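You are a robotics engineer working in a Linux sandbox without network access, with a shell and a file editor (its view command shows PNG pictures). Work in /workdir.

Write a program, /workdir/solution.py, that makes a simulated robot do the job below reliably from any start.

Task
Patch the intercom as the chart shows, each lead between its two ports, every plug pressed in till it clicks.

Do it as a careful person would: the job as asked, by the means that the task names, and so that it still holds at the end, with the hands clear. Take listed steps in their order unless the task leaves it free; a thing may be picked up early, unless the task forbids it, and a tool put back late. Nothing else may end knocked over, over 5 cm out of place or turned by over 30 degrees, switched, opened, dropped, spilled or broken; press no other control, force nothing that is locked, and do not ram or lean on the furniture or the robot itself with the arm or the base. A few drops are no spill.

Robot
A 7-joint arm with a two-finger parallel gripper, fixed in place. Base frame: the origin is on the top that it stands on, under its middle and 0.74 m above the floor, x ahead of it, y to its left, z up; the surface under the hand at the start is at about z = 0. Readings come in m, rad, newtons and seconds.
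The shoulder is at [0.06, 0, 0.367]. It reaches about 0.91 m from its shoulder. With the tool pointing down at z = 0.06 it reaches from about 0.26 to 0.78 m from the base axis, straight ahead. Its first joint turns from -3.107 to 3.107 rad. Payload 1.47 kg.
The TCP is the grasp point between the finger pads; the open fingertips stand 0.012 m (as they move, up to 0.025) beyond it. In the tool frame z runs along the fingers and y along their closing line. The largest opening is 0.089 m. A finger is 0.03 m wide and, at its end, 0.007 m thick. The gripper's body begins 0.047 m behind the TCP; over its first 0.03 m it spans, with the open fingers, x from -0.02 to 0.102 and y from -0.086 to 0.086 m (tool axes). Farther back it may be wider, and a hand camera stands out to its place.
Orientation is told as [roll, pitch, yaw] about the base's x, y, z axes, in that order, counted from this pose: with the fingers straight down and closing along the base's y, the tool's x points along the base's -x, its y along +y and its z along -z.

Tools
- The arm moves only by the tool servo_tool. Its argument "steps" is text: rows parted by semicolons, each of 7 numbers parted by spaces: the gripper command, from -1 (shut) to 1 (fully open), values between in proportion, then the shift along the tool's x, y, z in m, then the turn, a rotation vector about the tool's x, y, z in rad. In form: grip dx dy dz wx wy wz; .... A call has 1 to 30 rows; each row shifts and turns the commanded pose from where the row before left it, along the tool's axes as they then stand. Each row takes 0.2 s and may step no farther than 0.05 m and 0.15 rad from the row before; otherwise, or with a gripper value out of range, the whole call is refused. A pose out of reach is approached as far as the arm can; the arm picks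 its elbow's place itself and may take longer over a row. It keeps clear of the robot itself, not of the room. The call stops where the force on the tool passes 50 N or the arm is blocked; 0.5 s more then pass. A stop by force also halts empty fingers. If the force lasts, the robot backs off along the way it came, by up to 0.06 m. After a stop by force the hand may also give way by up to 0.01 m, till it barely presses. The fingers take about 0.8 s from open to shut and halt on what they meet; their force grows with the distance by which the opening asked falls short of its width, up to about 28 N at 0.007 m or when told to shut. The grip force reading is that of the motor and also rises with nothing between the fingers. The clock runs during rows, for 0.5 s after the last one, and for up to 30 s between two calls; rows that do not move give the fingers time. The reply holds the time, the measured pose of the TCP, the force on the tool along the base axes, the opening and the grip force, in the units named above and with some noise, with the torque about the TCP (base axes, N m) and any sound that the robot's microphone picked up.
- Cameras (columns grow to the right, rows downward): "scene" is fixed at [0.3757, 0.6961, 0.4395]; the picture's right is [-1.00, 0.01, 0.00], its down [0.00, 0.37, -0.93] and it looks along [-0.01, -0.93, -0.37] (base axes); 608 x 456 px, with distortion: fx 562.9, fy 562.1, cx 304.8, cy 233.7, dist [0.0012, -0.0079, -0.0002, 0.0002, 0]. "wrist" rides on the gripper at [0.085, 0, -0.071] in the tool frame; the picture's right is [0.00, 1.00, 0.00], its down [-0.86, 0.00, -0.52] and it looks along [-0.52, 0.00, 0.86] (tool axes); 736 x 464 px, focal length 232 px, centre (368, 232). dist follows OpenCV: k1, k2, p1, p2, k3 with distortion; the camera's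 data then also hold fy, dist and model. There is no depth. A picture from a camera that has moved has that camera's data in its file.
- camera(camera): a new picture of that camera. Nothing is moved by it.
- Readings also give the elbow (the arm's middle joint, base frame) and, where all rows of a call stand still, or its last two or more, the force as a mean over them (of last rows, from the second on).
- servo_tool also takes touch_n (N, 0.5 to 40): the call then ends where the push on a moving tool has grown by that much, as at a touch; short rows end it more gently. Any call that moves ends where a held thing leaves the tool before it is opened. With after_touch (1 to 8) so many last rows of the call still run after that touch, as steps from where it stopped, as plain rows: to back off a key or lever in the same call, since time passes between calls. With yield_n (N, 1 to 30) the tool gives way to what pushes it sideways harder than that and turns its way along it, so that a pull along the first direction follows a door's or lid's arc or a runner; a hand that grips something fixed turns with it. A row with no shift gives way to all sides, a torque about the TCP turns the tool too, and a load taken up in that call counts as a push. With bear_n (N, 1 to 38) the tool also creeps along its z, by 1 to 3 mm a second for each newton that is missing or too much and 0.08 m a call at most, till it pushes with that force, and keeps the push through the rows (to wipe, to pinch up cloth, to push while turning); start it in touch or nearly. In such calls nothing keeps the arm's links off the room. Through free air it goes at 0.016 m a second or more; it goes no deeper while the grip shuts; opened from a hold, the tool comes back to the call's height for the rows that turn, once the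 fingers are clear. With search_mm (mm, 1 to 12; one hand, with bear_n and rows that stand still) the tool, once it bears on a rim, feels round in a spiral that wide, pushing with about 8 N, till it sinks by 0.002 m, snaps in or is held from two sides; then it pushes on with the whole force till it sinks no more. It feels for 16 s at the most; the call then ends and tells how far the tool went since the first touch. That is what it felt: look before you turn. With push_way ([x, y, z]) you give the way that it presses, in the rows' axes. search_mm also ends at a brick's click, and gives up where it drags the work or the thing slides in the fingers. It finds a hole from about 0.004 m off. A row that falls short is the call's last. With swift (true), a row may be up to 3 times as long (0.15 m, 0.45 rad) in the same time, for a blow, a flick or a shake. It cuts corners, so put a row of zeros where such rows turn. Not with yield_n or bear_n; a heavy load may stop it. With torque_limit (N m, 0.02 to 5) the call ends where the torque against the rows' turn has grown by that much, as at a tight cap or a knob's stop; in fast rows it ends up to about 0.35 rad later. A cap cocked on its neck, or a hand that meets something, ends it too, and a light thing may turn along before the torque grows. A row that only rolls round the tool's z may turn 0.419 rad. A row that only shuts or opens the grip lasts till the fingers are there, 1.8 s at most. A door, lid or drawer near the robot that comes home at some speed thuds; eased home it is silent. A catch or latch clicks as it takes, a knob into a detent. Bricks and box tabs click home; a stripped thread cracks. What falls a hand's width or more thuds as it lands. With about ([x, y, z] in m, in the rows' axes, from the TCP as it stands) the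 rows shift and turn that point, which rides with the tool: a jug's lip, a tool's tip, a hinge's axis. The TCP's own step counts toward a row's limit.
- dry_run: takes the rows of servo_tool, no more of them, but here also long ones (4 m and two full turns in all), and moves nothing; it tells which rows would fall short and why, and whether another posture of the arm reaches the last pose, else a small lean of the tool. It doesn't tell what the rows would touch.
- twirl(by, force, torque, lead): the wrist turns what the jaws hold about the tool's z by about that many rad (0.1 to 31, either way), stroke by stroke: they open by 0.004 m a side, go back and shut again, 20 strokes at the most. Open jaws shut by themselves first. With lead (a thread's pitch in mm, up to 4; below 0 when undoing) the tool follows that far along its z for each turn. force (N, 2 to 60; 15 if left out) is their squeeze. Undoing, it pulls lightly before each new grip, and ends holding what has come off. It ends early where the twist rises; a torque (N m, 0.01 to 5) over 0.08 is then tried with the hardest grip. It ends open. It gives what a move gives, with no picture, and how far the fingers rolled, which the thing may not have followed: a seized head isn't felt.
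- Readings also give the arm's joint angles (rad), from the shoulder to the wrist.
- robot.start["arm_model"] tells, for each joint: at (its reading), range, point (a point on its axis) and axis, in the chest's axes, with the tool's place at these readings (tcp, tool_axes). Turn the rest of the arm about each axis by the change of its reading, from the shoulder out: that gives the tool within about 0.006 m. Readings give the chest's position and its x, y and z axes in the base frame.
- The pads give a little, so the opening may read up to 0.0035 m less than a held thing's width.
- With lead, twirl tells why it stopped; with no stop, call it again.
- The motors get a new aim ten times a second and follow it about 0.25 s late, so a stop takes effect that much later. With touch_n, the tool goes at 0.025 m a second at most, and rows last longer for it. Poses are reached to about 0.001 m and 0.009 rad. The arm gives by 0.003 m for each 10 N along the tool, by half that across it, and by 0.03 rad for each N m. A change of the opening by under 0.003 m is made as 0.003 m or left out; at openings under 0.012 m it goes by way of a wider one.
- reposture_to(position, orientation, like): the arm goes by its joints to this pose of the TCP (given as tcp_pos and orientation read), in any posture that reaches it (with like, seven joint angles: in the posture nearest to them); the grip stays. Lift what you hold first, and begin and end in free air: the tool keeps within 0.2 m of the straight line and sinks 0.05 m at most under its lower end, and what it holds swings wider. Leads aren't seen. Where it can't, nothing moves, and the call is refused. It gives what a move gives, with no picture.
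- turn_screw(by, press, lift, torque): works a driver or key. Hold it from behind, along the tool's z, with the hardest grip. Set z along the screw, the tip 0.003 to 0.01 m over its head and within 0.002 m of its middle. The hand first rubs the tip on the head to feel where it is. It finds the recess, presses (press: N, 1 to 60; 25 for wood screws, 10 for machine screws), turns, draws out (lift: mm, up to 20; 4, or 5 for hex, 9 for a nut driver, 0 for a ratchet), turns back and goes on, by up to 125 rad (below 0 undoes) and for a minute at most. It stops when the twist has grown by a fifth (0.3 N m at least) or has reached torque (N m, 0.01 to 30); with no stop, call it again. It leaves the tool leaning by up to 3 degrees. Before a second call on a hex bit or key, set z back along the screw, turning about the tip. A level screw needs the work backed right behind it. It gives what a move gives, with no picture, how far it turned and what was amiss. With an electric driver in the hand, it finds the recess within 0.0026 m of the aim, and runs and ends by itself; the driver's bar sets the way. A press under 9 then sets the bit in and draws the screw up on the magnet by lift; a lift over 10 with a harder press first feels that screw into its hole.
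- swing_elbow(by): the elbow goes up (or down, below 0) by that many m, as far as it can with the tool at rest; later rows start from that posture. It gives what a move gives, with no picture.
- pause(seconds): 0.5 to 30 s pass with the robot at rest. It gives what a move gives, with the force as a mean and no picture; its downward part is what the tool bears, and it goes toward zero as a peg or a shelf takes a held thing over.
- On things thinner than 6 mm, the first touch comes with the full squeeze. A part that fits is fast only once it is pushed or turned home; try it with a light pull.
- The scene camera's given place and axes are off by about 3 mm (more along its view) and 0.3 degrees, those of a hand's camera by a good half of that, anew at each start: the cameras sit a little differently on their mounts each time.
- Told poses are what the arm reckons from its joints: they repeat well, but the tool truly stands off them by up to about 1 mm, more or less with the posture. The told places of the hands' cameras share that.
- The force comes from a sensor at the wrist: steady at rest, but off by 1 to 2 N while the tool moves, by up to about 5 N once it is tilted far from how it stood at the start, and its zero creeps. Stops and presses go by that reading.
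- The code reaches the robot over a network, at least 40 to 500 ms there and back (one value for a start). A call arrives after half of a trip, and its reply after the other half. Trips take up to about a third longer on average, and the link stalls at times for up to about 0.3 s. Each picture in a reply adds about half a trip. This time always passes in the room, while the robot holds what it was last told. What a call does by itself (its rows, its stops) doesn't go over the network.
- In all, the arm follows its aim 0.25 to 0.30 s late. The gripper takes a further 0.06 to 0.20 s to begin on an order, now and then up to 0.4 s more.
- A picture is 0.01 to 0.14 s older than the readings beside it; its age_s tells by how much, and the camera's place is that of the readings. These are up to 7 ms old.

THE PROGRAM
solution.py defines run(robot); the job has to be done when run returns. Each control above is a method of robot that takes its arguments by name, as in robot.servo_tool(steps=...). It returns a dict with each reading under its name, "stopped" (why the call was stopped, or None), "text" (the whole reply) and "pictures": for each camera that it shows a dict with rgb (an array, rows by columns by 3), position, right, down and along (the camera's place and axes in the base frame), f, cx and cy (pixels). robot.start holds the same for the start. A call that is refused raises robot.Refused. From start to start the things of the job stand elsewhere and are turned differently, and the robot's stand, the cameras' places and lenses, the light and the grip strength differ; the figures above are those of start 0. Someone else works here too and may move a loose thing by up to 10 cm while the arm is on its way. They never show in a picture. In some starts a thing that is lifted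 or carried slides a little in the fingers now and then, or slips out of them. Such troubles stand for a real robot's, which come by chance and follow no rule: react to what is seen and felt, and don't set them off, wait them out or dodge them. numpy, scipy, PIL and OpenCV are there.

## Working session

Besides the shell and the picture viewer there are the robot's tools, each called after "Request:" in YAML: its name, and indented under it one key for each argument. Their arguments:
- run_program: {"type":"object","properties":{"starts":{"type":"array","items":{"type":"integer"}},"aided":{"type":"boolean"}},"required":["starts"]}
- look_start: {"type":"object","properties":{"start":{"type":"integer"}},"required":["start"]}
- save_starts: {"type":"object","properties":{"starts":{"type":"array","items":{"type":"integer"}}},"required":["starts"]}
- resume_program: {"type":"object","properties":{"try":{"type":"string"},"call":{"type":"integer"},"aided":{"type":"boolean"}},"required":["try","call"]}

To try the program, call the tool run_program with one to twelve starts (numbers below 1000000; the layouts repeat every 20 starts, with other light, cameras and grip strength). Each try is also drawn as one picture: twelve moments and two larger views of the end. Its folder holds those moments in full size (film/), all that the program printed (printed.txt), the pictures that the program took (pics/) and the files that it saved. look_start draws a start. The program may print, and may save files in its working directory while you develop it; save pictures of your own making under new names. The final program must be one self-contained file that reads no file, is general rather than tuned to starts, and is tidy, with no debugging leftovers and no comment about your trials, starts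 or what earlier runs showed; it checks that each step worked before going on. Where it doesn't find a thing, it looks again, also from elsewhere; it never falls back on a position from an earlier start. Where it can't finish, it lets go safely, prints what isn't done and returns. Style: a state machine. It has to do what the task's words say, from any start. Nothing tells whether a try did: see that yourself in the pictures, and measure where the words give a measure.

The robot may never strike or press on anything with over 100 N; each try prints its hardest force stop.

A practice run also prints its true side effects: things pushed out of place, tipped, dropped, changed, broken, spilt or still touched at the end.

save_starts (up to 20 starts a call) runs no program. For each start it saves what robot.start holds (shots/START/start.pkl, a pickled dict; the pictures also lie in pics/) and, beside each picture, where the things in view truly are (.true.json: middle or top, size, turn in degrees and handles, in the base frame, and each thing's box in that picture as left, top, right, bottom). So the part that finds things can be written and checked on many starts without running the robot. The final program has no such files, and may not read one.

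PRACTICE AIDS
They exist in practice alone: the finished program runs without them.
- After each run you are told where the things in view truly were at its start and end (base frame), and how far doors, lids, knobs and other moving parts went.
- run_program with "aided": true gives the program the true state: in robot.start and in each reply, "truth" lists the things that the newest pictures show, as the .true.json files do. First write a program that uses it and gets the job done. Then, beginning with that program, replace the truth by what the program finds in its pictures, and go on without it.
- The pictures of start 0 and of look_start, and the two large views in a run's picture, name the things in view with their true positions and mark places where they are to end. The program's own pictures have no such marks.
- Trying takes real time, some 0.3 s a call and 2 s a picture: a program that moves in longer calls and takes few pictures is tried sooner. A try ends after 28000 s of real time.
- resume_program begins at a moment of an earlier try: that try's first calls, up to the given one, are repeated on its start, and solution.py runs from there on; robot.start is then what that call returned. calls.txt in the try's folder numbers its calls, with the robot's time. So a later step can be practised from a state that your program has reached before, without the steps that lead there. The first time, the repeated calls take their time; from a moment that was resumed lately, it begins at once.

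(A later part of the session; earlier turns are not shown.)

```bash
cd /workdir; cat src/i_job.py
```

```text
# ------------------------------------------------------------------------------------------- the job

HOVER = 0.03
DETOUR_COST = 1.7


class State(enum.Enum):
    FIND_BOXES = enum.auto()
    MEASURE_BOXES = enum.auto()
    READ_CHART = enum.auto()
    CHOOSE = enum.auto()
    FIND_PLUG = enum.auto()
    GRASP = enum.auto()
    MOVE_LEAD = enum.auto()
    STAND_UP = enum.auto()
    BRING = enum.auto()
    SWEEP = enum.auto()
    PRESS = enum.auto()
    SHOVE = enum.auto()
    RELEASE = enum.auto()
    PUT_DOWN = enum.auto()
    INSPECT = enum.auto()
    DONE = enum.auto()


class Job(Pilot):
    """The state machine: each state is the method of its name, and returns the next state."""

    PATIENCE = 12

    def __init__(self, robot):
        super().__init__(robot)
        self.visits = collections.Counter()
        self.survey = []
        self.wiring = {}
        self.hindrances = {}
        self.last_seen = {}
        self.attempts = collections.Counter()
        self.tried = collections.defaultdict(list)
        self.snags = collections.Counter()
        self.pops_looked_into = 0
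        self.colour = self.port = self.grasps = self.grip = self.load = self.seating_axes = None
        self.touched = []
        self.rounds = collections.Counter()

    def work(self):
        state = State.FIND_BOXES
        while state is not State.DONE:
            self.visits[state] += 1
            self.rounds[state] += 1
            state = getattr(self, state.name.lower())()

    def open_ports(self):
        return {key: colour for key, colour in self.wiring.items() if key not in self.site.seated}

    def port_point(self, key=None):
        box, index = key or self.port
        return self.site.boxes[box].ports[index]

    def anchor(self):
        """Where the present lead's other end is plugged in, if it is."""
        return next((self.port_point(key) for key, colour in self.site.seated.items() if colour == self.colour), None)

    def holding(self):
        return self.arm.opening > 0.0115

    # ---- getting to know the site

    def find_boxes(self):
        rings = ((-66, -22, 22, 66), (-88, -44, 0, 44, 88), (-55, -11, 33, 77))
        if self.visits[State.FIND_BOXES] > len(rings):
            return State.DONE
        self.survey += self.overview(rings[self.visits[State.FIND_BOXES] - 1])
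        boxes = find_boxes(self.survey) if self.survey else None
        if boxes is None:
            return State.FIND_BOXES
        lid = boxes[0].point(grid([0.012, 0.02], np.linspace(-0.12, 0.12, 20), [0.015]))
        self.white = np.median(np.vstack([view.sample(view.rgb, lid[None])[0][view.pick(view.clear, lid) > 0] for view in self.survey]), 0)
        for view in self.survey:
            view.sort_colours(self.white)
        chart = find_chart(self.survey, boxes[1])
        if chart is None:
            return State.FIND_BOXES
        self.site.boxes, self.site.chart = boxes, chart
        self.arm.jaws(LOOKING_OPENING)
        return State.MEASURE_BOXES

    def measure_boxes(self):
        site, side = self.site, np.sign(self.arm.position[1]) or 1
        middle, facing = site.between_boxes() + 0.04 * UP, site.boxes[0].pose[2]
        views = [self.look(middle, 0.23, 0.09, yaw=facing + side * angle, toward=UP) for angle in (1.57, 0, -1.57, -2.9)]
        views = [view for view in views if view is not None]
        result = survey_boxes(views, site.boxes) if len(views) > 1 else None
        self.survey += views
        if result is None:
            return State.FIND_BOXES
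        site.boxes, self.mount = result
        for view in self.survey:
            view.remount(self.mount)
        self.hindrances = {key: hindrances(site, key) for key in itertools.product((0, 1), range(5))}
        return State.READ_CHART

    def read_chart(self):
        site, visit = self.site, self.visits[State.READ_CHART]
        if visit > 1:
            left = (0.03, 0.15, -0.09, 0.03)[visit % 4]
            target = placed(site.chart[None], [on_chart(left, 0.11)])[0, 0]
            view = self.look(target, 0.3, 0.1, yaw=site.chart[2] + (2.6, -2.6, 1.57, -1.57)[visit % 4],
                             toward=unit(UP - 0.7 * heading(site.chart[2])))
            self.survey += [view] * (view is not None)
        chart = find_chart(self.survey, site.boxes[1])
        wiring = None if chart is None else read_chart(self.survey, chart, site.boxes)
        if wiring is None:
            return State.READ_CHART if visit < 9 else State.DONE
        site.chart = chart
        self.wiring = {(box, port): colour for colour, ports in wiring.items() for box, port in enumerate(ports)}
        for colour in wiring:
            self.last_seen[colour] = plug_spots(self.survey, colour, site)[:1]
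        self.views.extend(self.survey[:4])
        self.survey = []
        return State.CHOOSE

    # ---- getting hold of a plug

    def choose(self):
        """Takes the port to fill next: a begun lead first, and each lead first at the end nearer to it."""
        left = self.open_ports()

        def cost(key):
            colour = left[key]
            way = [spot - self.port_point(key) for spot in self.last_seen[colour]] or [np.ones(3)]
            return (10 * any(key in self.hindrances[other] for other in left if self.attempts[left[other]] < self.PATIENCE)
                    + 0.7 * self.attempts[colour] - 2 * (colour in self.site.seated.values())
                    + abs(way[0] @ self.site.boxes[0].axes[:, 1]) + 0.3 * np.linalg.norm(way[0]))

        choices = [key for key, colour in left.items() if self.attempts[colour] < self.PATIENCE]
        if not choices or self.arm.pops > self.pops_looked_into:
            return State.INSPECT
        self.port = min(choices, key=cost)
        self.colour = left[self.port]
        self.attempts[self.colour] += 1
        self.rounds.clear()
        self.touched.clear()
        return State.FIND_PLUG

    def likely_spots(self):
        """Places where the lead's loose plugs may be, from ever wider looks."""
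        site, colour, anchor = self.site, self.colour, self.anchor()
        middle, row = site.between_boxes(), site.boxes[0].axes[:, 1]
        for spot in self.last_seen[colour]:
            view = self.look(spot, 0.3, 0.08)
            yield from sorted(plug_spots([view], colour, site)[:3] if view else [], key=lambda seen: np.linalg.norm(seen - spot))
        for target in (middle + 0.2 * row, middle, middle - 0.2 * row) if anchor is not None else ():
            view = self.look(target, 0.33, 0.12)
            yield from plug_spots([view], colour, site)[:2] if view else []
        for view in self.overview((-80, -40, 0, 40, 80)):
            yield from plug_spots([view], colour, site)[:2]

    def locate_plugs(self):
        """The lead's loose plugs at the first likely spot that has any, and the views taken there."""
        site, colour, anchor = self.site, self.colour, self.anchor()
        visited = []
        for spot in self.likely_spots():
            if all(np.linalg.norm(spot - earlier) > 0.04 for earlier in visited) and (anchor is None or np.linalg.norm(spot - anchor) < 0.45):
                visited.append(spot)
                views = [self.views[-1]]
                for count in (2, 2):
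                    views += self.look_round(spot, count, views)
                    plugs = find_plugs(views, colour, site, spot)
                    if plugs:
                        self.last_seen[colour] = [plugs[0].middle]
                        return plugs, views
                    if not any(np.linalg.norm(other - spot) < 0.08 for other in plug_spots(views, colour, site)):
                        break
        self.last_seen[colour] = visited[:1]
        return [], []

    def find_plug(self):
        """Finds a loose plug of the lead, and decides whether it can be taken as it lies."""
        site, colour = self.site, self.colour
        plugs, views = self.locate_plugs()
        if not plugs:
            return State.CHOOSE
        found = clutter(views, site, plugs, self.last_seen[colour][0], 0.1, 0.1)
        fits = {wide: bool(seatings(site, self.port, Grip(GRIP_PIVOT, 0, wide))) for wide in (False, True)}
        options = []
        for plug in plugs:
            options += self.rated(plug, [option for option in plug_grasps(site, plug, *split(found, colour, plug)) if fits[option[1].grip.wide]])
        if min((cost for cost, _ in options), default=np.inf) > DETOUR_COST:
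            for plug in plugs:
                options += self.rated(plug, [(cost + DETOUR_COST, grasp) for cost, grasp in shifting_grasps(site, colour, plug, found)])
        options.sort(key=lambda option: option[0])
        self.grasps = [grasp for cost, grasp in options if cost < options[0][0] + 1]
        return State.GRASP if options else State.CHOOSE

    def rated(self, plug, options):
        """Grasps for a plug, the dearer for each one like it that has come to nothing."""
        for cost, grasp in options:
            grasp.plug = plug
            yield cost + sum(np.linalg.norm(grasp.pose[0] - earlier) < 0.008 for earlier in self.tried[self.colour]), grasp

    def still_there(self, plug):
        view = self.picture()
        across = np.linalg.svd(unit(plug.middle - view.position)[None])[2][1:]
        shift = shift_seen([view], self.colour, plug, self.site, across)
        return shift is not None and np.linalg.norm(shift) < 0.004

    def grasp(self):
        """Shuts the fingers by the first of the planned grasps that the hand gets to, and tells by their opening what they hold."""
        arm = self.arm
        grasp = next((grasp for grasp in self.grasps[:12] if self.travel(grasp.hover, grasp.style)), None)
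        self.tried[self.colour].append((grasp or self.grasps[0]).pose[0])
        if grasp is None or grasp.toward is None and not self.still_there(grasp.plug):
            return State.CHOOSE
        arm.set_jaws(grasp.opening)
        arm.follow([grasp.near, grasp.pose], step=0.004, touch_n=5)
        short = (grasp.pose[0] - arm.position) @ arm.axes
        if np.linalg.norm(short) < 0.007:
            calm = arm.jaws(0)
            plug = Plug((grasp.plug.origin - arm.position) @ arm.axes, arm.axes.T @ grasp.plug.axes)
            if grasp.grip is not None and calm and np.linalg.norm(short) < 0.003 and 0.0125 < arm.opening < 0.017:
                self.grip = Grip(grasp.grip.pivot + short[::2], grasp.grip.slant, arm.opening > 0.015)
                return State.STAND_UP if self.lift(cloud_with(plug)) else State.PUT_DOWN
            if calm and self.holding() and arm.opening < 0.0225 and np.linalg.norm(plug.middle) < 0.05:
                self.load = plug
                return State.MOVE_LEAD
            if grasp.toward is not None and 0.001 < arm.opening < 0.0085:
                self.load = Plug(np.array([0, 0, FINGER_REACH - 0.008]), arm.axes.T @ lying_axes(bearing(grasp.toward)))
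                return State.MOVE_LEAD
            arm.jaws(grasp.opening)
        arm.follow([grasp.near, grasp.hover], touch_n=SNAG_FORCE)
        arm.jaws(LOOKING_OPENING)
        return State.CHOOSE

    def move_lead(self):
        """Takes a plug that cannot be stood up as it is held, or its cable, to open table."""
        self.lift(cloud_with(self.load))
        self.lay(self.load)
        return State.FIND_PLUG if self.rounds[State.MOVE_LEAD] < 2 else State.CHOOSE

    # ---- with something in the fingers

    def carry_to(self, goals, held):
        """Takes a plug, given in the tool frame, to the first of the goals that has a way to it.

        The number of that goal; None if there is no way, or the lead caught or slipped on it."""
        arm, cloud, anchor = self.arm, cloud_with(held), self.anchor()
        for tether in [None] if anchor is None else [anchor + 0.04 * UP, None]:
            for index, goal in enumerate(goals):
                way = self.site.carriage(arm.aim, goal, cloud, arm.angles[6], tether, 0.04 * (self.snags[self.colour] % 3))
                if way is not None:
                    arrived = self.carry(way, goal, cloud)
                    self.snags[self.colour] += not arrived
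                    return index if arrived else None
        return None

    def lay(self, held):
        """Lays down what the fingers hold, given as a plug in the tool frame, and lets go of it."""
        arm, site = self.arm, self.site
        now = held.carried(arm.position, arm.axes)
        poses = (laying_pose(held, place) for place in resting_places(site, self.views, now, self.port_point(), self.anchor()))
        poses = itertools.islice((pose for pose in poses if feasible(site, [Grasp(*pose, LOOKING_OPENING)], styles=[USUAL])[0]), 5)
        self.carry_to([at_height(pose, pose[0][2] + 0.01) for pose in poses], held)
        if arm.opening > 0.001:
            drops = np.arange(0.002, 0.4, 0.002)
            free = site.clearance(*stacked((arm.aim[0] - drop * UP, arm.aim[1]) for drop in drops), cloud_with(held)) > -0.001
            arm.shift(-0.002 * np.argmin(free) * UP, step=0.004, touch_n=3)
        self.last_seen[self.colour] = [held.carried(arm.position, arm.axes).middle]
        self.let_go()

    def let_go(self):
        arm = self.arm
        arm.jaws(0.024)
        self.climb(arm.aim[0][2] + 0.06)
        arm.jaws(LOOKING_OPENING)

    def stand_up(self):
        """Turns the plug upright in the fingers by pushing its nose against a wall of a box."""
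        arm, site = self.arm, self.site
        options = seatings(site, self.port, self.grip)
        if not options or self.rounds[State.STAND_UP] > 4 or not self.holding():
            return State.PUT_DOWN
        goal = options[0][0]
        if self.grip.slant < goal + 0.08:
            return State.BRING
        places = list(itertools.islice(pivots(site, self.views, self.grip, goal, arm.aim, self.port, self.anchor(), self.touched), 5))
        index = self.carry_to([(place.pose(self.grip, -0.01)[0] + 0.03 * UP, place.axes) for place in places], self.grip.plug())
        if index is None or not self.holding():
            return State.PUT_DOWN
        seen = fit_held(self.picture(), self.colour, [self.grip.slid(along) for along in np.arange(-0.008, 0.0081, 0.0005)])
        if seen is None:
            return State.PUT_DOWN
        place, self.grip, idle = places[index], seen, arm.rest()
        self.touched.append(place.spot)
        if self.touch_wall(place, idle):
            self.turn_on_wall(place, goal, idle)
        away = arm.position - 0.008 * place.inward
        arm.follow([(away, place.axes), (away, place.axes), (away + 0.02 * UP, place.axes)], step=0.01)
        return State.STAND_UP

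    def touch_wall(self, place, idle):
        """Brings the nose lightly to the wall and corrects the grip by where that is felt; true if it is about as expected."""
        arm, grip = self.arm, self.grip
        if not arm.follow([place.pose(grip, -0.009)], step=0.005, touch_n=4):
            return False
        arm.follow([place.pose(grip, 0.012)], step=0.002, touch_n=2.5)
        for _ in range(4):
            if (idle - arm.rest()) @ place.inward > 1.5:
                early = (place.spot - arm.position - arm.axes @ grip.lip()) @ place.inward
                if abs(early) > 0.0035 * self.rounds[State.STAND_UP]:
                    break
                self.grip = grip.moved(0.6 * early * place.inward @ arm.axes)
                self.grip = self.grip.at(place.slant_felt(self.grip, arm.position, arm.axes))
                return True
            arm.shift(0.0015 * place.inward)
        return False

    def turn_on_wall(self, place, goal, idle):
        """Loads the nose against the wall, then leads the hand round it; the arm's give is carried along."""
        arm, first = self.arm, self.grip.slant
        for _ in range(16):
            slant, push = self.grip.slant, (idle - arm.force) @ place.inward
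            if slant < goal + 0.025 or push > 30:
                break
            give = (arm.aim[0] - arm.position) @ place.inward
            if push < 10 and slant > first - 0.06:
                arm.follow([place.pose(self.grip, give + min(0.004, 0.025 * (slant - goal)))], step=0.003)
            else:
                arm.follow([place.pose(self.grip.at(max(slant - 0.25, goal + 0.25 * (slant - goal) - 0.01)), give)], step=0.003)
            self.grip = self.grip.at(place.slant_felt(self.grip, arm.position, arm.axes))

    def tip_at(self, point, axes=None):
        """The tool's pose at which the held plug's tip is at a point."""
        axes = self.seating_axes if axes is None else axes
        return point - axes @ self.grip.plug().tip, axes

    def bring(self):
        """Carries the upright plug to just over its port."""
        arm, grip = self.arm, self.grip
        options = []
        for slant, yaw in seatings(self.site, self.port, grip, grip.slant + np.array([0, 0.04, -0.04, 0.08, -0.08])):
            pose = self.tip_at(self.port_point() + HOVER * UP, pointing_down(yaw, slant))
            options.append((8 * abs(slant - grip.slant) + 0.1 * abs(arm.chain.roll(*pose) - arm.angles[6]), pose))
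        goals = [pose for _, pose in sorted(options, key=lambda option: option[0])[:4]]
        index = self.carry_to(goals, grip.plug()) if self.rounds[State.BRING] <= 3 else None
        if index is None:
            return State.PUT_DOWN
        self.seating_axes = goals[index][1]
        return State.SWEEP

    def sweep(self):
        """Feels the top of the box beside the port with the plug, then slides it over the port, pushing cables aside."""
        arm, site, port = self.arm, self.site, self.port_point()
        arm.follow([at_height(arm.aim, self.tip_at(port + HOVER * UP)[0][2]), self.tip_at(port + HOVER * UP)], step=0.01)
        if not self.holding() or self.rounds[State.SWEEP] > 5:
            return State.PUT_DOWN
        view = self.picture()
        ways = np.array([heading(site.boxes[self.port[0]].pose[2] + angle) for angle in np.arange(8) * np.pi / 4])
        room = [site.clearance(*stacked(self.tip_at(port + reach * way) for way in ways), hand_cloud(0.016)) for reach in (0.016, -0.014)]
        used = [sum(np.linalg.norm(port + 0.016 * way - spot) < 0.014 for spot in self.touched) for way in ways]
        best = np.argmin(busy([view], site, port + 0.016 * ways, 0.018) + 0.4 * np.array(used) + 9 * (room[0] < -0.002) + 0.2 * (room[1] < -0.002))
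        start = port + 0.016 * ways[best]
        self.touched.append(start)
        if arm.follow([self.tip_at(start + HOVER * UP), self.tip_at(start + 0.01 * UP)], step=0.005, touch_n=4):
            arm.follow([self.tip_at(start - 0.01 * UP)], step=0.002, touch_n=3)
        felt = self.grip.slid((arm.position + arm.axes @ self.grip.plug().tip - port)[2])
        seen = fit_held(view, self.colour, [felt.at(felt.slant + change) for change in np.arange(-0.5, 0.51, 0.02)])
        change = -1 if seen is None else seen.slant - felt.slant
        if abs(change) > 0.14:
            if seen is None or change < 0 and self.rounds[State.SWEEP] < 3:
                return State.SWEEP
            self.grip = seen
            return State.STAND_UP
        self.grip = felt
        crowded = self.rounds[State.SWEEP] > 1 or busy([view], site, port[None], 0.012)[0] > 0
        beyond = [port - 0.014 * ways[best]] if crowded and room[1][best] > -0.002 else []
        arm.follow([self.tip_at(start + 0.0015 * UP)] * 2)
        slid = arm.follow([self.tip_at(point + 0.0015 * UP) for point in [*beyond, port]], step=0.004, touch_n=5)
        return State.PRESS if slid else State.SWEEP

    def press(self):
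        """Sinks the nose into the port and pushes, giving way sideways, till it clicks."""
        arm, mouth = self.arm, self.tip_at(self.port_point())
        idle, clicks = arm.rest(), arm.clicks
        arm.follow([at_height(mouth, mouth[0][2] - 0.012)], step=0.002, touch_n=7)
        if mouth[0][2] - arm.position[2] < 0.003:
            arm.feel_for_hole(12)
        if mouth[0][2] - arm.position[2] < 0.003 or not self.holding():
            return State.SWEEP
        for _ in range(16):
            force = arm.force - idle
            if arm.clicks > clicks or mouth[0][2] - arm.position[2] > 0.013 or force[2] > 30:
                break
            down = 0.0015 if np.linalg.norm(force[:2]) < 4 else 0.0003
            arm.follow([(arm.aim[0] + np.clip(0.0006 * force, -0.002, 0.002) * [1, 1, 0] - down * UP, arm.aim[1])] * 3)
        return State.RELEASE if arm.clicks > clicks else State.SHOVE

    def shove(self):
        """Lets go of a plug that stands in its port but slips in the fingers, and pushes it home by its shoulders."""
        arm, port, axes = self.arm, self.port_point(), self.seating_axes
        clicks, tips = arm.clicks, axes @ [-0.011, 0, FINGER_REACH]
        arm.follow([(arm.position, arm.aim[1])] * 2)
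        arm.jaws(0.022)
        arm.follow([(port + 0.04 * UP - tips, axes)], step=0.005)
        arm.jaws(0.009)
        arm.follow([(port + 0.012 * UP - tips, axes)], step=0.001, touch_n=32)
        if arm.clicks > clicks:
            return State.RELEASE
        arm.follow([(port + 0.04 * UP - tips, axes)], step=0.005)
        self.last_seen[self.colour] = [port + 0.02 * UP]
        self.let_go()
        return State.CHOOSE

    def release(self):
        """Lets go of the plug that has clicked, and reckons where the lead's other end has been dragged."""
        arm, colour, port = self.arm, self.colour, self.port_point()
        self.site.seated[self.port] = colour
        for record in (self.attempts, self.tried, self.snags):
            record.pop(colour, None)
        self.last_seen[colour] = [(port + (spot - port) * min(1, 0.26 / np.linalg.norm(spot - port))) * [1, 1, 0]
                                  for spot in self.last_seen[colour]]
        arm.follow([(arm.position, arm.aim[1])] * 2)
        self.let_go()
        return State.CHOOSE

    def put_down(self):
        if self.holding():
            self.lay(self.grip.plug())
        else:
            self.last_seen[self.colour] = [self.arm.position * [1, 1, 0]]
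            self.let_go()
        return State.CHOOSE

    # ---- checking the work

    def inspect(self):
        """Looks whether all the plugs that have clicked are still home."""
        site = self.site
        self.pops_looked_into = self.arm.pops
        views = self.look_round(site.between_boxes() + 0.06 * UP, 4, half_size=0.07)
        for key, colour in list(site.seated.items()):
            rise = shift_seen(views, colour, seated_plug(site, key), site, UP[None]) if views else [0]
            if rise is None or rise[0] > 0.0035:
                del site.seated[key]
                self.last_seen[colour] = [self.port_point(key)]
        if self.visits[State.INSPECT] < 12 and any(self.attempts[colour] < self.PATIENCE for colour in self.open_ports().values()):
            return State.CHOOSE
        self.climb(0.28)
        return State.DONE


def run(robot):
    job = Job(robot)
    job.work()
    for (box, port), colour in job.open_ports().items():
        print(f"Not done: the {colour} lead is not in port {port + 1} (from the left) of the {job.site.boxes[box].name} box.")
    if not job.wiring:
        print("Not done: the boxes or the chart could not be made out, so nothing was patched.")
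```

```bash
cd /workdir; cat src/a_geometry.py src/b_hand.py src/c_view.py
```

```text
"""Patches the intercom as its chart shows.

The wrist camera finds the two port boxes and reads the chart. Each plug is then located from
several views, gripped at a slant, stood upright in the fingers against a wall of a box, and pressed
into its port till it clicks. Lengths are in metres, angles in radians.
"""
import collections
import enum
import functools
import itertools

import cv2
import numpy as np
from scipy import ndimage
from scipy.optimize import least_squares, linear_sum_assignment
from scipy.spatial.transform import Rotation

UP = np.array([0.0, 0.0, 1.0])
TOOL_AT_ZERO = np.diag([-1.0, 1.0, -1.0])


# ---------------------------------------------------------------------------------------- geometry

def unit(v):
    v = np.asarray(v, float)
    return v / np.maximum(np.linalg.norm(v, axis=-1, keepdims=True), 1e-12)


def turn(vector):
    return Rotation.from_rotvec(vector).as_matrix()


def turn_between(a, b):
    """Rotation vector, in the axes of a, that takes the orientation a to b."""
    return Rotation.from_matrix(a.T @ b).as_rotvec()


def heading(angle):
    return np.array([np.cos(angle), np.sin(angle), 0.0])


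def bearing(v):
    return float(np.arctan2(v[1], v[0]))


def wrap(angle):
    return (angle + np.pi) % (2 * np.pi) - np.pi


def grid(*axes):
    return np.array(list(itertools.product(*axes)), float)


def tool_axes(nose, back, slant):
    """Tool orientation whose fingers stand `slant` off a plug's nose, the camera on the side `back`."""
    z = np.cos(slant) * nose - np.sin(slant) * back
    x = np.sin(slant) * nose + np.cos(slant) * back
    return np.column_stack([x, np.cross(z, x), z])


def pointing_down(yaw, lean=0.0):
    """Fingers down and the camera toward `yaw`; a lean above zero lowers the camera."""
    return tool_axes(-UP, heading(yaw), lean)


def yaw_of(tools):
    """The turn about the vertical that is in tool orientations, whatever their lean."""
    quaternion = Rotation.from_matrix(tools @ pointing_down(0).T).as_quat()
    return wrap(2 * np.arctan2(quaternion[..., 2], quaternion[..., 3]))


def at_height(pose, height):
    return np.array([*pose[0][:2], height]), pose[1]


def stacked(poses):
    """The positions and the orientations of poses as two arrays."""
    return tuple(np.array(part) for part in zip(*poses))


class Block:
    """A cuboid: its middle, its axes as columns and its half sizes."""

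    def __init__(self, middle, axes, half):
        self.middle, self.axes, self.half = np.asarray(middle, float), axes, np.asarray(half, float)

    def point(self, local):
        return self.middle + np.asarray(local, float) @ self.axes.T

    def local(self, points):
        return (points - self.middle) @ self.axes

    def corners(self):
        return self.point(grid(*[(-h, h) for h in self.half]))

    def distance(self, points):
        beyond = np.abs(self.local(points)) - self.half
        return np.linalg.norm(np.maximum(beyond, 0), axis=-1) + np.minimum(beyond.max(-1), 0)

    def entry(self, origin, rays):
        """How far along each ray it enters the block; infinite where it misses."""
        start, way = self.local(origin), rays @ self.axes
        way = np.where(np.abs(way) < 1e-9, 1e-9, way)
        a, b = (-self.half - start) / way, (self.half - start) / way
        near, far = np.minimum(a, b).max(-1), np.maximum(a, b).min(-1)
        return np.where((near < far) & (near > 0), near, np.inf)


def best_of(score, guesses, spread, rounds=8, count=300, shrink=0.65):
    """Raises score(rows of parameters) by ever narrower random search from the best guesses."""
    random = np.random.default_rng(0)
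    guesses = np.atleast_2d(np.asarray(guesses, float))
    values, spread = score(guesses), np.asarray(spread, float)
    for _ in range(rounds):
        elite = np.argsort(-values)[:max(1, count // 25)]
        trials = guesses[random.choice(elite, count)] + spread * random.normal(size=(count, len(spread)))
        guesses = np.vstack([guesses[elite], trials])
        values = np.concatenate([values[elite], score(trials)])
        spread = spread * shrink
    return guesses[np.argmax(values)], float(values.max())


# ------------------------------------------------------------------------------------ hand and arm

FULL_OPENING = 0.089
FINGER_HALF_WIDTH = 0.015
FINGER_REACH = 0.025


def hand_parts(opening):
    """The hand as convex pieces in the tool frame: six of the fingers, then body, cap and camera."""
    inner = opening / 2
    joint_y = inner + 0.026
    joint_z = np.sqrt(0.055 ** 2 - (joint_y - 0.035) ** 2) - 0.091
    tip = joint_z + 0.061

    def prism(outline):
        return np.array([[side * x, y, z] for x, y, z in outline for side in (-1, 1)])

    finger = [
        prism([(.015, inner, tip), (.015, inner + .007, tip), (.016, inner + .009, tip - .02),
               (.016, inner + .012, tip - .045), (.016, inner, tip - .045)]),
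        prism([(.012, inner + .004, tip - .036), (.012, inner + .018, tip - .036), (.01, joint_y + .008, joint_z + .004),
               (.01, joint_y + .008, joint_z - .006), (.012, inner + .004, joint_z - .006)]),
        prism([(.01, joint_y + .008, joint_z + .004), (.008, joint_y + .02, joint_z - .012), (.008, .048, -.085),
               (.012, .012, -.08), (.012, inner + .004, joint_z)])]
    body = np.array([[sx * x, sy * y, z] for x, y, z in [(.024, .044, -.045), (.032, .046, -.09), (.036, .036, -.15)]
                     for sx in (-1, 1) for sy in (-1, 1)])
    cap = grid((-.059, -.036), (-.02, .02), (-.078, -.122))
    camera = np.array([[x, y, z] for x, z in [(.099, -.063), (.113, -.085), (.085, -.102), (.072, -.079)]
                       for y in (-.016, .016)])
    return finger + [part * [1, -1, 1] for part in finger] + [body, cap, camera]


@functools.lru_cache
def hand_cloud(opening):
    """Points all over the hand and the wrist, and how far each is to keep from things."""
    points, margins = [], []
    for index, part in enumerate(hand_parts(opening)):
        finger_end = index in (0, 3)
        cell = 0.008 if finger_end else 0.014
        spread = np.array([a + (b - a) * t for a, b in itertools.combinations(part, 2) for t in np.linspace(0, 1, 9)])
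        spread = np.vstack([part, spread[np.unique(np.round(spread / cell), axis=0, return_index=True)[1]]])
        points.append(spread)
        margins.append(np.full(len(spread), 0.002 if finger_end else 0.006))
    points.append(grid([0], [0], np.arange(-0.29, -0.15, 0.02)))
    margins.append(np.full(len(points[-1]), 0.052))
    return np.vstack(points), np.concatenate(margins)


# Styles of posture: how far the elbow is swung aside, and which way the wrist is bent.
USUAL = (0, 1)
STYLES = (USUAL, (0, -1), (0.55, 1), (-0.55, 1))


class Chain:
    """The arm's joints: which poses it reaches with the elbow on top, and at which angles."""

    def __init__(self, start):
        model, chest = start["arm_model"], np.array(start["chest axes"], float)
        self.at, self.limits = np.array(model["at"], float), np.array(model["range"], float)
        self.points = np.array(model["point"]) @ chest + start["chest position"]
        self.tcp = np.array(model["tcp"]) @ chest + start["chest position"]
        self.axes = unit(np.array(model["axis"]) @ chest)
        self.tool = Rotation.from_matrix((np.array(model["tool_axes"]) @ chest).T).as_matrix()
        self.foot = self.points[0] * [1, 1, 0]

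    def forward(self, angles):
        """TCP, tool axes, joint points and joint axes for rows of joint angles."""
        rotation, shift = np.tile(np.eye(3), (len(angles), 1, 1)), np.zeros((len(angles), 3))
        points, axes = [], []
        for point, axis, angle in zip(self.points, self.axes, (angles - self.at).T):
            points.append(rotation @ point + shift)
            axes.append(rotation @ axis)
            rotation = rotation @ turn(angle[:, None] * axis)
            shift = points[-1] - rotation @ point
        return rotation @ self.tcp + shift, rotation @ self.tool, np.stack(points, 1), np.stack(axes, 1)

    def roll(self, positions, tools):
        """Roughly the last joint's angle at poses."""
        out = positions - 0.25 * tools[..., 2] - self.foot
        return wrap(np.arctan2(out[..., 1], out[..., 0]) - yaw_of(tools))

    def settle(self, angles, free, positions, tools=None):
        """Turns the free joints till the TCP is at the positions, and the tool at the orientations if any are given.

        The angles, whether they got there, and the joints' places."""
        angles, weight = np.array(angles), 0 if tools is None else 0.3
        for _ in range(40):
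            tcp, tool, points, axes = self.forward(angles)
            twist = Rotation.from_matrix((tool if tools is None else tools) @ tool.transpose(0, 2, 1)).as_rotvec()
            error = np.hstack([positions - tcp, weight * twist])
            if np.abs(error).max() < 2e-4:
                break
            rates = np.concatenate([np.cross(axes, tcp[:, None] - points), weight * axes], -1)[:, free]
            step = np.linalg.solve(rates @ rates.transpose(0, 2, 1) + 1e-4 * np.eye(len(free)), rates @ error[..., None])[..., 0]
            angles[:, free] += step / np.maximum(1, np.abs(step).max(1, keepdims=True) / 0.3)
        return angles, np.abs(error).max(1) < 2e-3, points

    def inverse(self, positions, tools, style=USUAL):
        """Joint angles for poses, how far these stay inside their limits, and the joints' places."""
        (swivel, bend), out, roll = style, positions - 0.25 * tools[:, :, 2] - self.foot, self.roll(positions, tools)
        angles = np.tile([0, 0.4, swivel, 2.2, 0, 0.9 * bend, 0], (len(positions), 1))
        angles[:, 0] = np.arctan2(out[:, 1], out[:, 0]) - swivel
        angles[:, 6 if bend > 0 else 4] = roll
        angles, there, points = self.settle(angles, [0, 1, 3, 4, 5, 6], positions, tools)
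        angles[:, 6] = wrap(angles[:, 6])
        _, shoulder, _, elbow, forearm, wrist, flange = angles.T
        room = np.column_stack([angles - self.limits[:, 0], self.limits[:, 1] - angles, shoulder + 0.75, elbow - 0.55,
                                2.2 - np.abs(forearm), bend * wrist - 0.05, 3.7 - np.abs(forearm + flange)])
        return angles, np.where(there, room.min(1), -1.0), points


class Arm:
    """The robot's controls, the pose that it was last told, and the sounds heard so far."""

    def __init__(self, robot):
        self.robot, self.chain, self.grip = robot, Chain(robot.start), 1.0
        self.clicks = self.pops = 0
        self.note(robot.start)
        self.aim = self.position, self.axes

    def note(self, reply):
        self.reply, self.position = reply, np.array(reply["tcp_pos"], float)
        self.axes = Rotation.from_euler("xyz", reply["orientation"]).as_matrix() @ TOOL_AT_ZERO
        self.opening, self.force = reply["gripper_width"], np.array(reply["wrist_force"], float)
        self.angles = np.array(reply["joint angles"], float)
        heard = str(reply.get("heard"))
        self.clicks += "snap" in heard or "click" in heard
        self.pops += "pop" in heard

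    def rows(self, poses, step, swivel):
        """Rows from the aim through the poses, each with the pose at which it ends."""
        (position, axes), rows = self.aim, []
        for goal, goal_axes in poses:
            shift, twist = goal - position, turn_between(axes, goal_axes)
            count = int(np.ceil(max(np.linalg.norm(shift) / step, np.linalg.norm(twist) / swivel, 1) - 1e-6))
            for _ in range(count):
                row = [self.grip, *(shift / count @ axes), *(twist / count)]
                position, axes = position + shift / count, axes @ turn(twist / count)
                rows.append((" ".join(f"{value:.6f}" for value in row), (position, axes)))
        return rows

    def follow(self, poses, step=0.03, swivel=0.065, **options):
        """Goes through the poses; true if nothing stopped it."""
        rows = self.rows(poses, step, swivel)
        for first in range(0, len(rows), 30):
            part = rows[first:first + 30]
            self.note(self.robot.servo_tool(steps="; ".join(text for text, _ in part), **options))
            self.aim = part[-1][1]
            give = 0.006 + 0.002 * np.linalg.norm(self.force)
            astray = np.linalg.norm(self.position - self.aim[0]) > give or np.linalg.norm(turn_between(self.axes, self.aim[1])) > 0.08
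            if self.reply["stopped"] or astray or "bear_n" in options:
                self.aim = self.position, self.axes
                return False
        return True

    def shift(self, by, **options):
        return self.follow([(self.aim[0] + by, self.aim[1])], **options)

    def rest(self):
        """Stands still, so that the force is read as a mean; that force."""
        self.follow([self.aim] * 3)
        return self.force

    def felt_something(self):
        """Whether the last move was ended by a force or by the loss of what was held."""
        return any(word in (self.reply["stopped"] or "") for word in ("force", "left", "blocked"))

    def set_jaws(self, opening):
        """The opening for the moves to come."""
        self.grip = float(np.clip(2 * opening / FULL_OPENING - 1, -1, 1))

    def jaws(self, opening):
        self.set_jaws(opening)
        return self.follow([self.aim])

    def feel_for_hole(self, force):
        """Bears straight down and feels round in a spiral."""
        self.follow([self.aim] * 3, bear_n=force, search_mm=4, push_way=(-UP @ self.aim[1]).tolist())

    def reposture(self, pose, like):
        """Goes by the joints to a pose, in the posture nearest to the given one."""
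        orientation = Rotation.from_matrix(pose[1] @ TOOL_AT_ZERO).as_euler("xyz")
        try:
            self.note(self.robot.reposture_to(position=pose[0].tolist(), orientation=orientation.tolist(),
                                              like=np.clip(like, *self.chain.limits.T).tolist()))
        except self.robot.Refused:
            return False
        self.aim = self.position, self.axes
        return not self.reply["stopped"]

    def swing(self, postures, pose=None):
        """Goes by the joints through postures; the last may be given more exactly as a pose."""
        stops = np.vstack([np.linspace(a, b, 2 + int(abs(b[0] - a[0]) / 0.9))[1:] for a, b in zip([self.angles, *postures], postures)])
        poses = list(zip(*self.chain.forward(stops)[:2]))
        return all(self.reposture(*stop) for stop in zip(poses[:-1] + [pose or poses[-1]], stops))

    def picture(self):
        reply = self.robot.camera(camera="wrist")
        if "tcp_pos" in reply:
            self.note(reply)
        return View(reply["pictures"]["wrist"], self.position, self.axes, self.opening)


# ---------------------------------------------------------------------------------------- pictures

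# Hue (degrees), the hue's leeway and the saturation from which a pixel counts as of that colour.
COLOURS = {"red": (356, 15, 0.40), "orange": (23, 12, 0.46), "yellow": (49, 14, 0.44),
           "green": (135, 45, 0.27), "blue": (222, 22, 0.40)}


def ramp(value, width):
    return np.clip(0.5 + value / width, 0, 1)


class View:
    """One picture of the wrist camera."""

    def __init__(self, picture, tcp, axes, opening):
        self.rgb = np.asarray(picture["rgb"])[..., :3].astype(np.float32)
        self.grey = self.rgb.mean(-1)
        self.f, self.centre = picture["f"], np.array([picture["cx"], picture["cy"]])
        self.told_position = np.array(picture["position"], float)
        self.told_axes = Rotation.from_matrix(np.array([picture[k] for k in ("right", "down", "along")]).T).as_matrix()
        self.tcp, self.tool = tcp, axes
        self.remount(np.zeros(6))
        covered = np.zeros(self.grey.shape, np.uint8)
        for part in hand_parts(opening)[:7]:
            pixels, depth = self.project(tcp + part @ axes.T)
            pixels = pixels[depth > 0.008]
            cv2.fillConvexPoly(covered, cv2.convexHull(np.clip(pixels, -4000, 4000).astype(np.int32)), 1)
        self.hand = covered
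        self.clear = 1 - cv2.dilate(covered, np.ones((13, 13), np.uint8)).astype(np.float32)

    def remount(self, mount):
        """Corrects the told pose by the camera's shift and turn on its mount."""
        self.position = self.told_position + self.told_axes @ mount[:3]
        self.axes = self.told_axes @ turn(mount[3:])

    def project(self, points):
        local = (points - self.position) @ self.axes
        depth = local[..., 2]
        return self.centre + self.f * local[..., :2] / np.maximum(depth, 1e-3)[..., None], depth

    def rays(self, pixels):
        plane = (np.asarray(pixels, float) - self.centre) / self.f
        return np.concatenate([plane, np.ones_like(plane[..., :1])], -1) @ self.axes.T

    def sample(self, image, points):
        """Values of an image at an array (rows, columns, 3) of points; zero outside of it."""
        pixels = np.clip(self.project(points)[0], -10, 5000).astype(np.float32)
        return cv2.remap(image, pixels, None, cv2.INTER_LINEAR)

    def pick(self, image, points):
        """Values of an image at the pixels nearest to any number of points; zero outside of it."""
        pixels, depth = self.project(points)
        column, row = np.clip(np.round(pixels) + 1, 0, np.array(image.shape[::-1]) + 1).astype(int).T
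        return np.pad(image, 1)[row, column] * (depth > 0.01)

    def flatten(self, image, corner, column_step, row_step, size):
        """The image as it lies on a plane: pixel (column, row) is at corner plus so many steps."""
        lens = np.array([[self.f, 0, self.centre[0]], [0, self.f, self.centre[1]], [0, 0, 1]])
        mapping = lens @ self.axes.T @ np.column_stack([column_step, row_step, corner - self.position])
        flat = cv2.warpPerspective(image, mapping, size, flags=cv2.INTER_LINEAR | cv2.WARP_INVERSE_MAP)
        flat[mapping[2, 0] * np.arange(size[0]) + mapping[2, 1] * np.arange(size[1])[:, None] + mapping[2, 2] < 0.01] = 0
        return flat

    def sort_colours(self, white):
        """Works out how much each pixel is of each lead's colour."""
        balanced = cv2.GaussianBlur(self.rgb, (0, 0), 0.6) * (white.mean() / white).astype(np.float32)
        hue, saturation, value = cv2.split(cv2.cvtColor(balanced, cv2.COLOR_RGB2HSV))
        saturation = saturation * value / (value + 10)
        self.colour = {}
        for name, (middle, leeway, least) in COLOURS.items():
            off = np.abs((hue - middle + 180) % 360 - 180)
            self.colour[name] = ramp(leeway - off, 6) * ramp(saturation - least, 0.24) * ramp(value - 16, 12)
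        self.coloured = np.maximum.reduce(list(self.colour.values()))
```

```bash
cd /workdir; cat src/e_room.py src/h_moves.py
```

```text
# ------------------------------------------------------------------------- what the hand must avoid

STAND = [Block([-0.105, 0.043, 0.085], np.eye(3), [0.245, 0.174, 0.015]),
         Block([0.03, 0, 0.035], np.eye(3), [0.11, 0.08, 0.035])]
WALL_BEHIND = 0.33
LOOKING_OPENING = 0.03
TETHER = 0.27
# High postures for detours; a joint given as nan goes on as it would without the detour.
DRAWN_IN = np.array([np.nan, -0.49, 0, 2.46, 0, 1.17, np.nan])
UPPER_ARM_UPRIGHT = np.array([np.nan, 0, np.nan, 1.9, 0, 1.2, np.nan])


class Site:
    """The table and what stands on it, as far as it is known."""

    def __init__(self, chain):
        self.chain, self.boxes, self.chart = chain, [], None
        self.seated = {}

    def chart_blocks(self):
        if self.chart is None:
            return []
        foot, axes = self.chart * [1, 1, 0], turn(self.chart[2] * UP)
        return [Block(foot + axes @ on_chart(0, 0.152), axes @ turn([0, CHART_LEAN, 0]), [0.002, 0.21, 0.153]),
                Block(foot + axes @ [0.097, 0, 0], axes, [0.097, 0.21, 0.003])]

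    def opaque(self):
        return self.boxes + STAND + self.chart_blocks()[:1]

    def first_hit(self, origin, rays):
        """How far along each ray it meets the table or something opaque."""
        table = origin[2] / np.maximum(-rays[:, 2], 1e-3)
        return np.minimum.reduce([table] + [block.entry(origin, rays) for block in self.opaque()])

    def hidden(self, origin, points, slack):
        """Whether something opaque stands before each point, by more than the slack."""
        distance, rays = np.linalg.norm(points - origin, axis=1), unit(points - origin)
        return np.any([block.entry(origin, rays) < distance - slack for block in self.opaque()], 0)

    def seated_blocks(self, colour=None):
        return [Block(self.boxes[b].ports[port], self.boxes[b].axes, [0.007, 0.008, 0.038])
                for (b, port), lead in self.seated.items() if colour in (None, lead)]

    def tall_things(self):
        """Blocks that the arm's links could touch, each with a margin."""
        if self.chart is None:
            return [(Block([0, 0, 0], np.eye(3), [2, 2, 0.27]), 0)]
        exchange = self.boxes[1]
        wall = Block(exchange.point([WALL_BEHIND + 0.2, 0, 0]), exchange.axes, [0.2, 1.5, 1.5])
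        return [(self.chart_blocks()[0], 0.007), (wall, 0.005)]

    def obstacles(self, airborne):
        """Blocks with margins; `airborne` adds the space that loose cables may take."""
        found = self.tall_things() + [(block, 0.003) for block in STAND + self.chart_blocks()[1:]]
        found.append((Block(self.chain.foot + 0.27 * UP, np.eye(3), [0, 0, 0.15]), 0.066))
        for box in self.boxes:
            found += [(box, 0), (Block(box.middle * [1, 1, 0], box.axes, [0.012, 0.156, 0.007]), 0)]
        found += [(block, 0) for block in self.seated_blocks()]
        if airborne:
            found.append((Block([0, 0, 0], np.eye(3), [2, 2, 0.04]), 0))
            if self.boxes:
                top = 0.115 if self.seated else 0.065
                found.append((Block(self.between_boxes(), self.boxes[0].axes, [0.13, 0.16, top]), 0))
        return found

    def between_boxes(self):
        return (self.boxes[0].middle + self.boxes[1].middle) / 2 * [1, 1, 0]

    def clearance(self, positions, tools, cloud, airborne=False):
        """For each pose of the tool, how much room is left beyond the margins."""
        local, margins = cloud
        points = positions[:, None] + local @ tools.transpose(0, 2, 1)
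        room = (points[..., 2] - np.maximum(margins - 0.002, 0)).min(1) + 0.0003
        for block, margin in self.obstacles(airborne):
            near = block.distance(points[:, ::8]).min(1) < margin + 0.09
            if near.any():
                room[near] = np.minimum(room[near], (block.distance(points[near]) - margins).min(1) - margin)
        return room

    def links_clear(self, joints, spare):
        """Whether the forearm and the wrist keep off everything, for rows of the joints' places."""
        links = np.stack([joints[:, 5], joints[:, 6], (joints[:, 3] + 2 * joints[:, 5]) / 3], 1)
        return np.all([block.distance(links).min(1) > min(margin, 0.035) + spare for block, margin in self.obstacles(False)], 0)

    def reachable(self, positions, tools, spare=0.04, style=USUAL):
        """Whether the arm reaches each pose with its links clear, and its joint angles there."""
        angles, room, joints = self.chain.inverse(positions, tools, style)
        return (room > spare) & self.links_clear(joints, 0.06), angles

    def levels(self, pose, cloud):
        """The heights, from the pose's own up, at which the hand over it is clear of all cables."""
        heights = pose[0][2] + np.arange(0, 0.3, 0.01)
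        positions = np.array([[*pose[0][:2], height] for height in heights])
        return heights[self.clearance(positions, np.tile(pose[1], (len(heights), 1, 1)), cloud, airborne=True) > -0.001]

    def swing_is_clear(self, postures, cloud, airborne=True):
        """Whether nothing is in the way of the joints going evenly from each posture to the next."""
        angles = np.vstack([np.linspace(a, b, 2 + int(np.abs((b - a) * [3, 3, 2, 2, 1, 1, 1]).max() / 0.15))
                            for a, b in zip(postures, postures[1:])])
        positions, tools, joints, _ = self.chain.forward(angles)
        allowed = min(self.clearance(positions[:1], tools[:1], cloud)[0], 0) - 0.006
        return self.links_clear(joints[1:], 0.045).all() and self.clearance(positions, tools, cloud, airborne).min() > allowed

    def swing(self, start, goal, style):
        """Postures that take the empty hand from a posture to a pose or to over it, and where they end; or None."""
        cloud = hand_cloud(LOOKING_OPENING)
        above = [at_height(goal, height) for height in self.levels(goal, cloud)[:17:4]]
        good, ends = self.reachable(*stacked(above), 0.02, style) if above else ([], [])
        detours = [(), ((DRAWN_IN, 0.5),), ((DRAWN_IN, 0), (DRAWN_IN, 1)), ((UPPER_ARM_UPRIGHT, 0),)]
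        for _, index, number in sorted((index + 2.5 * number, index, number) for index in np.flatnonzero(good) for number in range(4)):
            postures = [np.where(np.isnan(shape), start + t * (ends[index] - start), shape) for shape, t in detours[number]]
            if self.swing_is_clear([start, *postures, ends[index]], cloud):
                return [*postures, ends[index]], above[index]
        return None

    def righting(self, start, cloud):
        """Postures that end in the usual one with the hand upright, while the TCP all but stays in place; or None."""
        chain = self.chain
        position = chain.forward(start[None])[0][0]
        out = (position - chain.foot) * [1, 1, 0]
        end = position + unit(out) * max(0.24 - np.linalg.norm(out), 0)
        goal = chain.inverse(end[None], pointing_down(bearing(out))[None])[0][0]
        goal[6] = np.clip(start[4] + start[6], -2.7, 2.7)
        count = 2 + int(np.abs(goal - start)[4:6].max() / 0.7)
        postures, there, _ = chain.settle(np.linspace(start, goal, count)[1:], [0, 1, 3], np.linspace(position, end, count)[1:])
        return list(postures) if there.all() and self.swing_is_clear([start, *postures], cloud) else None

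    def crossing(self, start, goal, sweep, bulge):
        """Poses along an arc round the robot, with the hand turning by `sweep`."""
        (a, a_axes), (b, b_axes), foot = start, goal, self.chain.foot
        yaws = yaw_of(a_axes), yaw_of(b_axes)
        leans = [turn_between(pointing_down(yaw), axes) for yaw, axes in zip(yaws, (a_axes, b_axes))]
        polar = np.array([[np.linalg.norm((p - foot)[:2]), bearing(p - foot), p[2]] for p in (a, b)])
        count = 2 + int(max((np.linalg.norm(b - a) + 2 * abs(bulge)) / 0.03, abs(sweep) / 0.125,
                            np.linalg.norm(leans[1] - leans[0]) / 0.125))
        poses = []
        for t in np.linspace(0, 1, count)[1:]:
            radius, angle, z = polar[0] + t * (polar[1] - polar[0])
            poses.append((foot + (radius + bulge * np.sin(np.pi * t)) * heading(angle) + z * UP,
                          pointing_down(yaws[0] + t * sweep) @ turn(leans[0] + t * (leans[1] - leans[0]))))
        return poses

    def carriage(self, start, goal, cloud, last_joint, anchor, extra_height):
        """Poses that take what is held up from start and across to over the goal without a touch, or None."""
        short, lifted = wrap(yaw_of(goal[1]) - yaw_of(start[1])), at_height(start, start[0][2] + 0.03)
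        upright = start[0], pointing_down(yaw_of(start[1]))
        ways = grid((0, 0.03, 0.06, 0.1, 0.15, 0.22), (short, short - np.copysign(2 * np.pi, short)), (0, 0.06, -0.08), (0, 1))
        lowest = [self.levels(pose, cloud)[:1] for pose in (upright, start, goal)]
        slack = None if anchor is None else max(np.linalg.norm(start[0] - anchor) + 0.015, TETHER + 0.04)
        for more, sweep, bulge, leaning in ways[np.argsort(np.abs(ways) @ [1, 0.01, 0.5, 0.07])]:
            if not len(lowest[int(leaning)]) or not len(lowest[2]):
                continue
            heights = np.array([max(lowest[int(leaning)][0], lifted[0][2]), lowest[2][0]]) + extra_height
            heights = np.maximum(heights, heights.min() + more)
            top = at_height(start if leaning else upright, heights[0])
            rise, across = self.crossing(lifted, top, 0, 0), self.crossing(top, at_height(goal, heights[1]), sweep, bulge)
            positions, tools = stacked(rise + across)
            if slack is not None and np.linalg.norm(positions - anchor, axis=1).max() > slack:
                continue
            if min(self.clearance(*stacked(rise), cloud).min(), self.clearance(*stacked(across), cloud, airborne=True).min()) < -0.003:
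                continue
            good, angles = self.reachable(positions, tools, -0.09)
            if good.all() and np.abs(np.diff(angles[:, 6], prepend=last_joint)).max() < 2.5:
                return [lifted] + rise + across
        return None

    def viewpoints(self, target, distance, half_size, now, earlier=(), toward=None, yaw=None):
        """Poses of the tool from which the camera sees the target past the fingers, the best first."""
        yaw, free = (yaw_of(now[1]), True) if yaw is None else (yaw, False)
        options = grid(np.radians(np.arange(0, 360, 30)), np.radians([36, 24, 8]),
                       yaw + np.radians([0, -30, 30, -60, 60, -90, 90, -135, 135, 180]), [1, 1.15, 1.35, 1.6, 2])
        azimuth, off, yaws, factor = options.T
        sight = np.column_stack([np.sin(off) * np.cos(yaw + azimuth), np.sin(off) * np.sin(yaw + azimuth), np.cos(off)])
        ahead = np.arctan2(-sight[:, 0] * np.cos(yaws) - sight[:, 1] * np.sin(yaws), sight[:, 2])
        leeway = np.maximum(0.4 - half_size / (distance * factor), 0)
        lean = np.clip(0, -ahead - 0.19 - leeway, -ahead - 0.19 + leeway)
        tools = turn(yaws[:, None] * UP) @ turn(lean[:, None] * [0, 1, 0]) @ pointing_down(0)
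        cameras = target + sight * distance * factor[:, None]
        positions = cameras - tools @ [0.085, 0, -0.071]
        cost = 1.5 * (factor - 1) + 0.3 * np.abs(yaws - yaw) + 0.3 * np.abs(lean) - 0.6 * off
        cost += 0.5 * np.linalg.norm(positions - now[0], axis=1)
        cost += 0.1 * free * np.abs(self.chain.roll(positions, tools) - self.chain.roll(*now))
        for position in earlier:
            cost += 2.0 * np.maximum(0, 1 - np.arccos(np.clip(sight @ unit(position - target), -1, 1))) ** 2
        if toward is not None:
            cost += 3.0 * np.linalg.norm(sight - toward, axis=1)
        for block in self.opaque():
            cost += 2.0 * np.isfinite(block.entry(target + 0.006 * sight, sight))
        cloud, order = hand_cloud(LOOKING_OPENING), np.argsort(cost)
        for chunk in np.array_split(order, len(order) // 60):
            chunk = chunk[self.clearance(positions[chunk], tools[chunk], cloud, airborne=True) > 0]
            if len(chunk):
                for index in chunk[self.reachable(positions[chunk], tools[chunk], 0.12)[0]]:
                    yield positions[index], tools[index]


# ---------------------------------------------------------------------------------- moving and looking

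SNAG_FORCE = 5


class Pilot:
    """Takes the hand about the site and takes pictures there."""

    def __init__(self, robot):
        self.arm = Arm(robot)
        self.site = Site(self.arm.chain)
        self.mount, self.white = np.zeros(6), None
        self.views = collections.deque(maxlen=8)

    def picture(self):
        view = self.arm.picture()
        view.remount(self.mount)
        if self.white is not None:
            view.sort_colours(self.white)
            if self.arm.grip > -1:
                self.views.append(view)
        return view

    def straighten(self, cloud):
        """Brings the elbow back on top, where it has wandered and the hand has room to sway."""
        arm, site = self.arm, self.site
        good, angles = site.reachable(*stacked([arm.aim]), 0.01)
        if good[0] and 0.35 < np.abs(angles[0] - arm.angles).max() < 4 and site.swing_is_clear([arm.angles, angles[0]], cloud, False):
            arm.reposture(arm.aim, angles[0])

    def climb(self, height):
        """Straight up to a height; where a cable holds the hand, it gives way toward the pull and tries again."""
        arm = self.arm
        for _ in range(4):
            if height - arm.aim[0][2] < 0.003 or arm.follow([at_height(arm.aim, height)], touch_n=SNAG_FORCE):
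                return True
            aside = arm.aim[0] + 0.025 * unit(arm.force * [1, 1, 0]), arm.aim[1]
            if not arm.felt_something():
                break
            if self.site.clearance(*stacked([aside]), hand_cloud(LOOKING_OPENING))[0] > 0:
                arm.follow([aside], touch_n=SNAG_FORCE)
        return False

    def travel(self, goal, style=USUAL):
        """Takes the empty hand up out of the cables and by the joints to a pose; true if it got there."""
        arm = self.arm
        levels = self.site.levels(arm.aim, hand_cloud(LOOKING_OPENING))
        if len(levels) and levels[0] > arm.aim[0][2]:
            self.climb(levels[0] + 0.01)
        plan = self.site.swing(arm.angles, goal, style)
        if plan is None or not arm.swing(*plan):
            return False
        return np.linalg.norm(arm.aim[0] - goal[0]) < 0.004 or arm.follow([goal], step=0.02)

    def lift(self, cloud):
        """Raises what has just been grasped and turns the hand upright; true if that was done."""
        arm, site = self.arm, self.site
        lowest = max([arm.aim[0][2] + 0.03] + [height for axes in (arm.aim[1], pointing_down(yaw_of(arm.aim[1])))
                                               for height in site.levels((arm.aim[0], axes), cloud)[:1]])
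        for more in (0.005, 0.03, 0.06, 0.1):
            if not arm.follow([at_height(arm.aim, lowest + more)], touch_n=SNAG_FORCE):
                return False
            postures = site.righting(arm.angles, cloud)
            if postures:
                return arm.swing(postures)
        return False

    def carry(self, way, goal, cloud):
        """Takes what is held slowly along a way and down to a pose; true if it got there."""
        arm = self.arm
        for first in range(0, len(way), 14):
            if not arm.follow(way[first:first + 14], touch_n=SNAG_FORCE):
                return False
            self.straighten(cloud)
        return arm.follow([goal], touch_n=SNAG_FORCE)

    def look(self, target, distance, half_size, **wishes):
        """A picture of a target from the best place that the hand gets to, or None."""
        for goal in itertools.islice(self.site.viewpoints(target, distance, half_size, self.arm.aim, **wishes), 12):
            if self.travel(goal):
                return self.picture()
        return None

    def look_round(self, target, count, earlier=(), half_size=0.035):
        """Close pictures of a target from different sides."""
        views = []
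        for _ in range(count):
            view = self.look(target, 0.22, half_size, earlier=[view.position for view in [*earlier, *views]])
            views += [view] * (view is not None)
        return views

    def overview(self, bearings):
        """Pictures of the table from high up all round the robot."""
        arm = self.arm
        for angle in np.radians(sorted(bearings, reverse=bool(arm.position[1] > 0))):
            if self.travel((arm.chain.foot + 0.40 * heading(angle) + 0.36 * UP, pointing_down(angle, -0.35))):
                yield self.picture()
```

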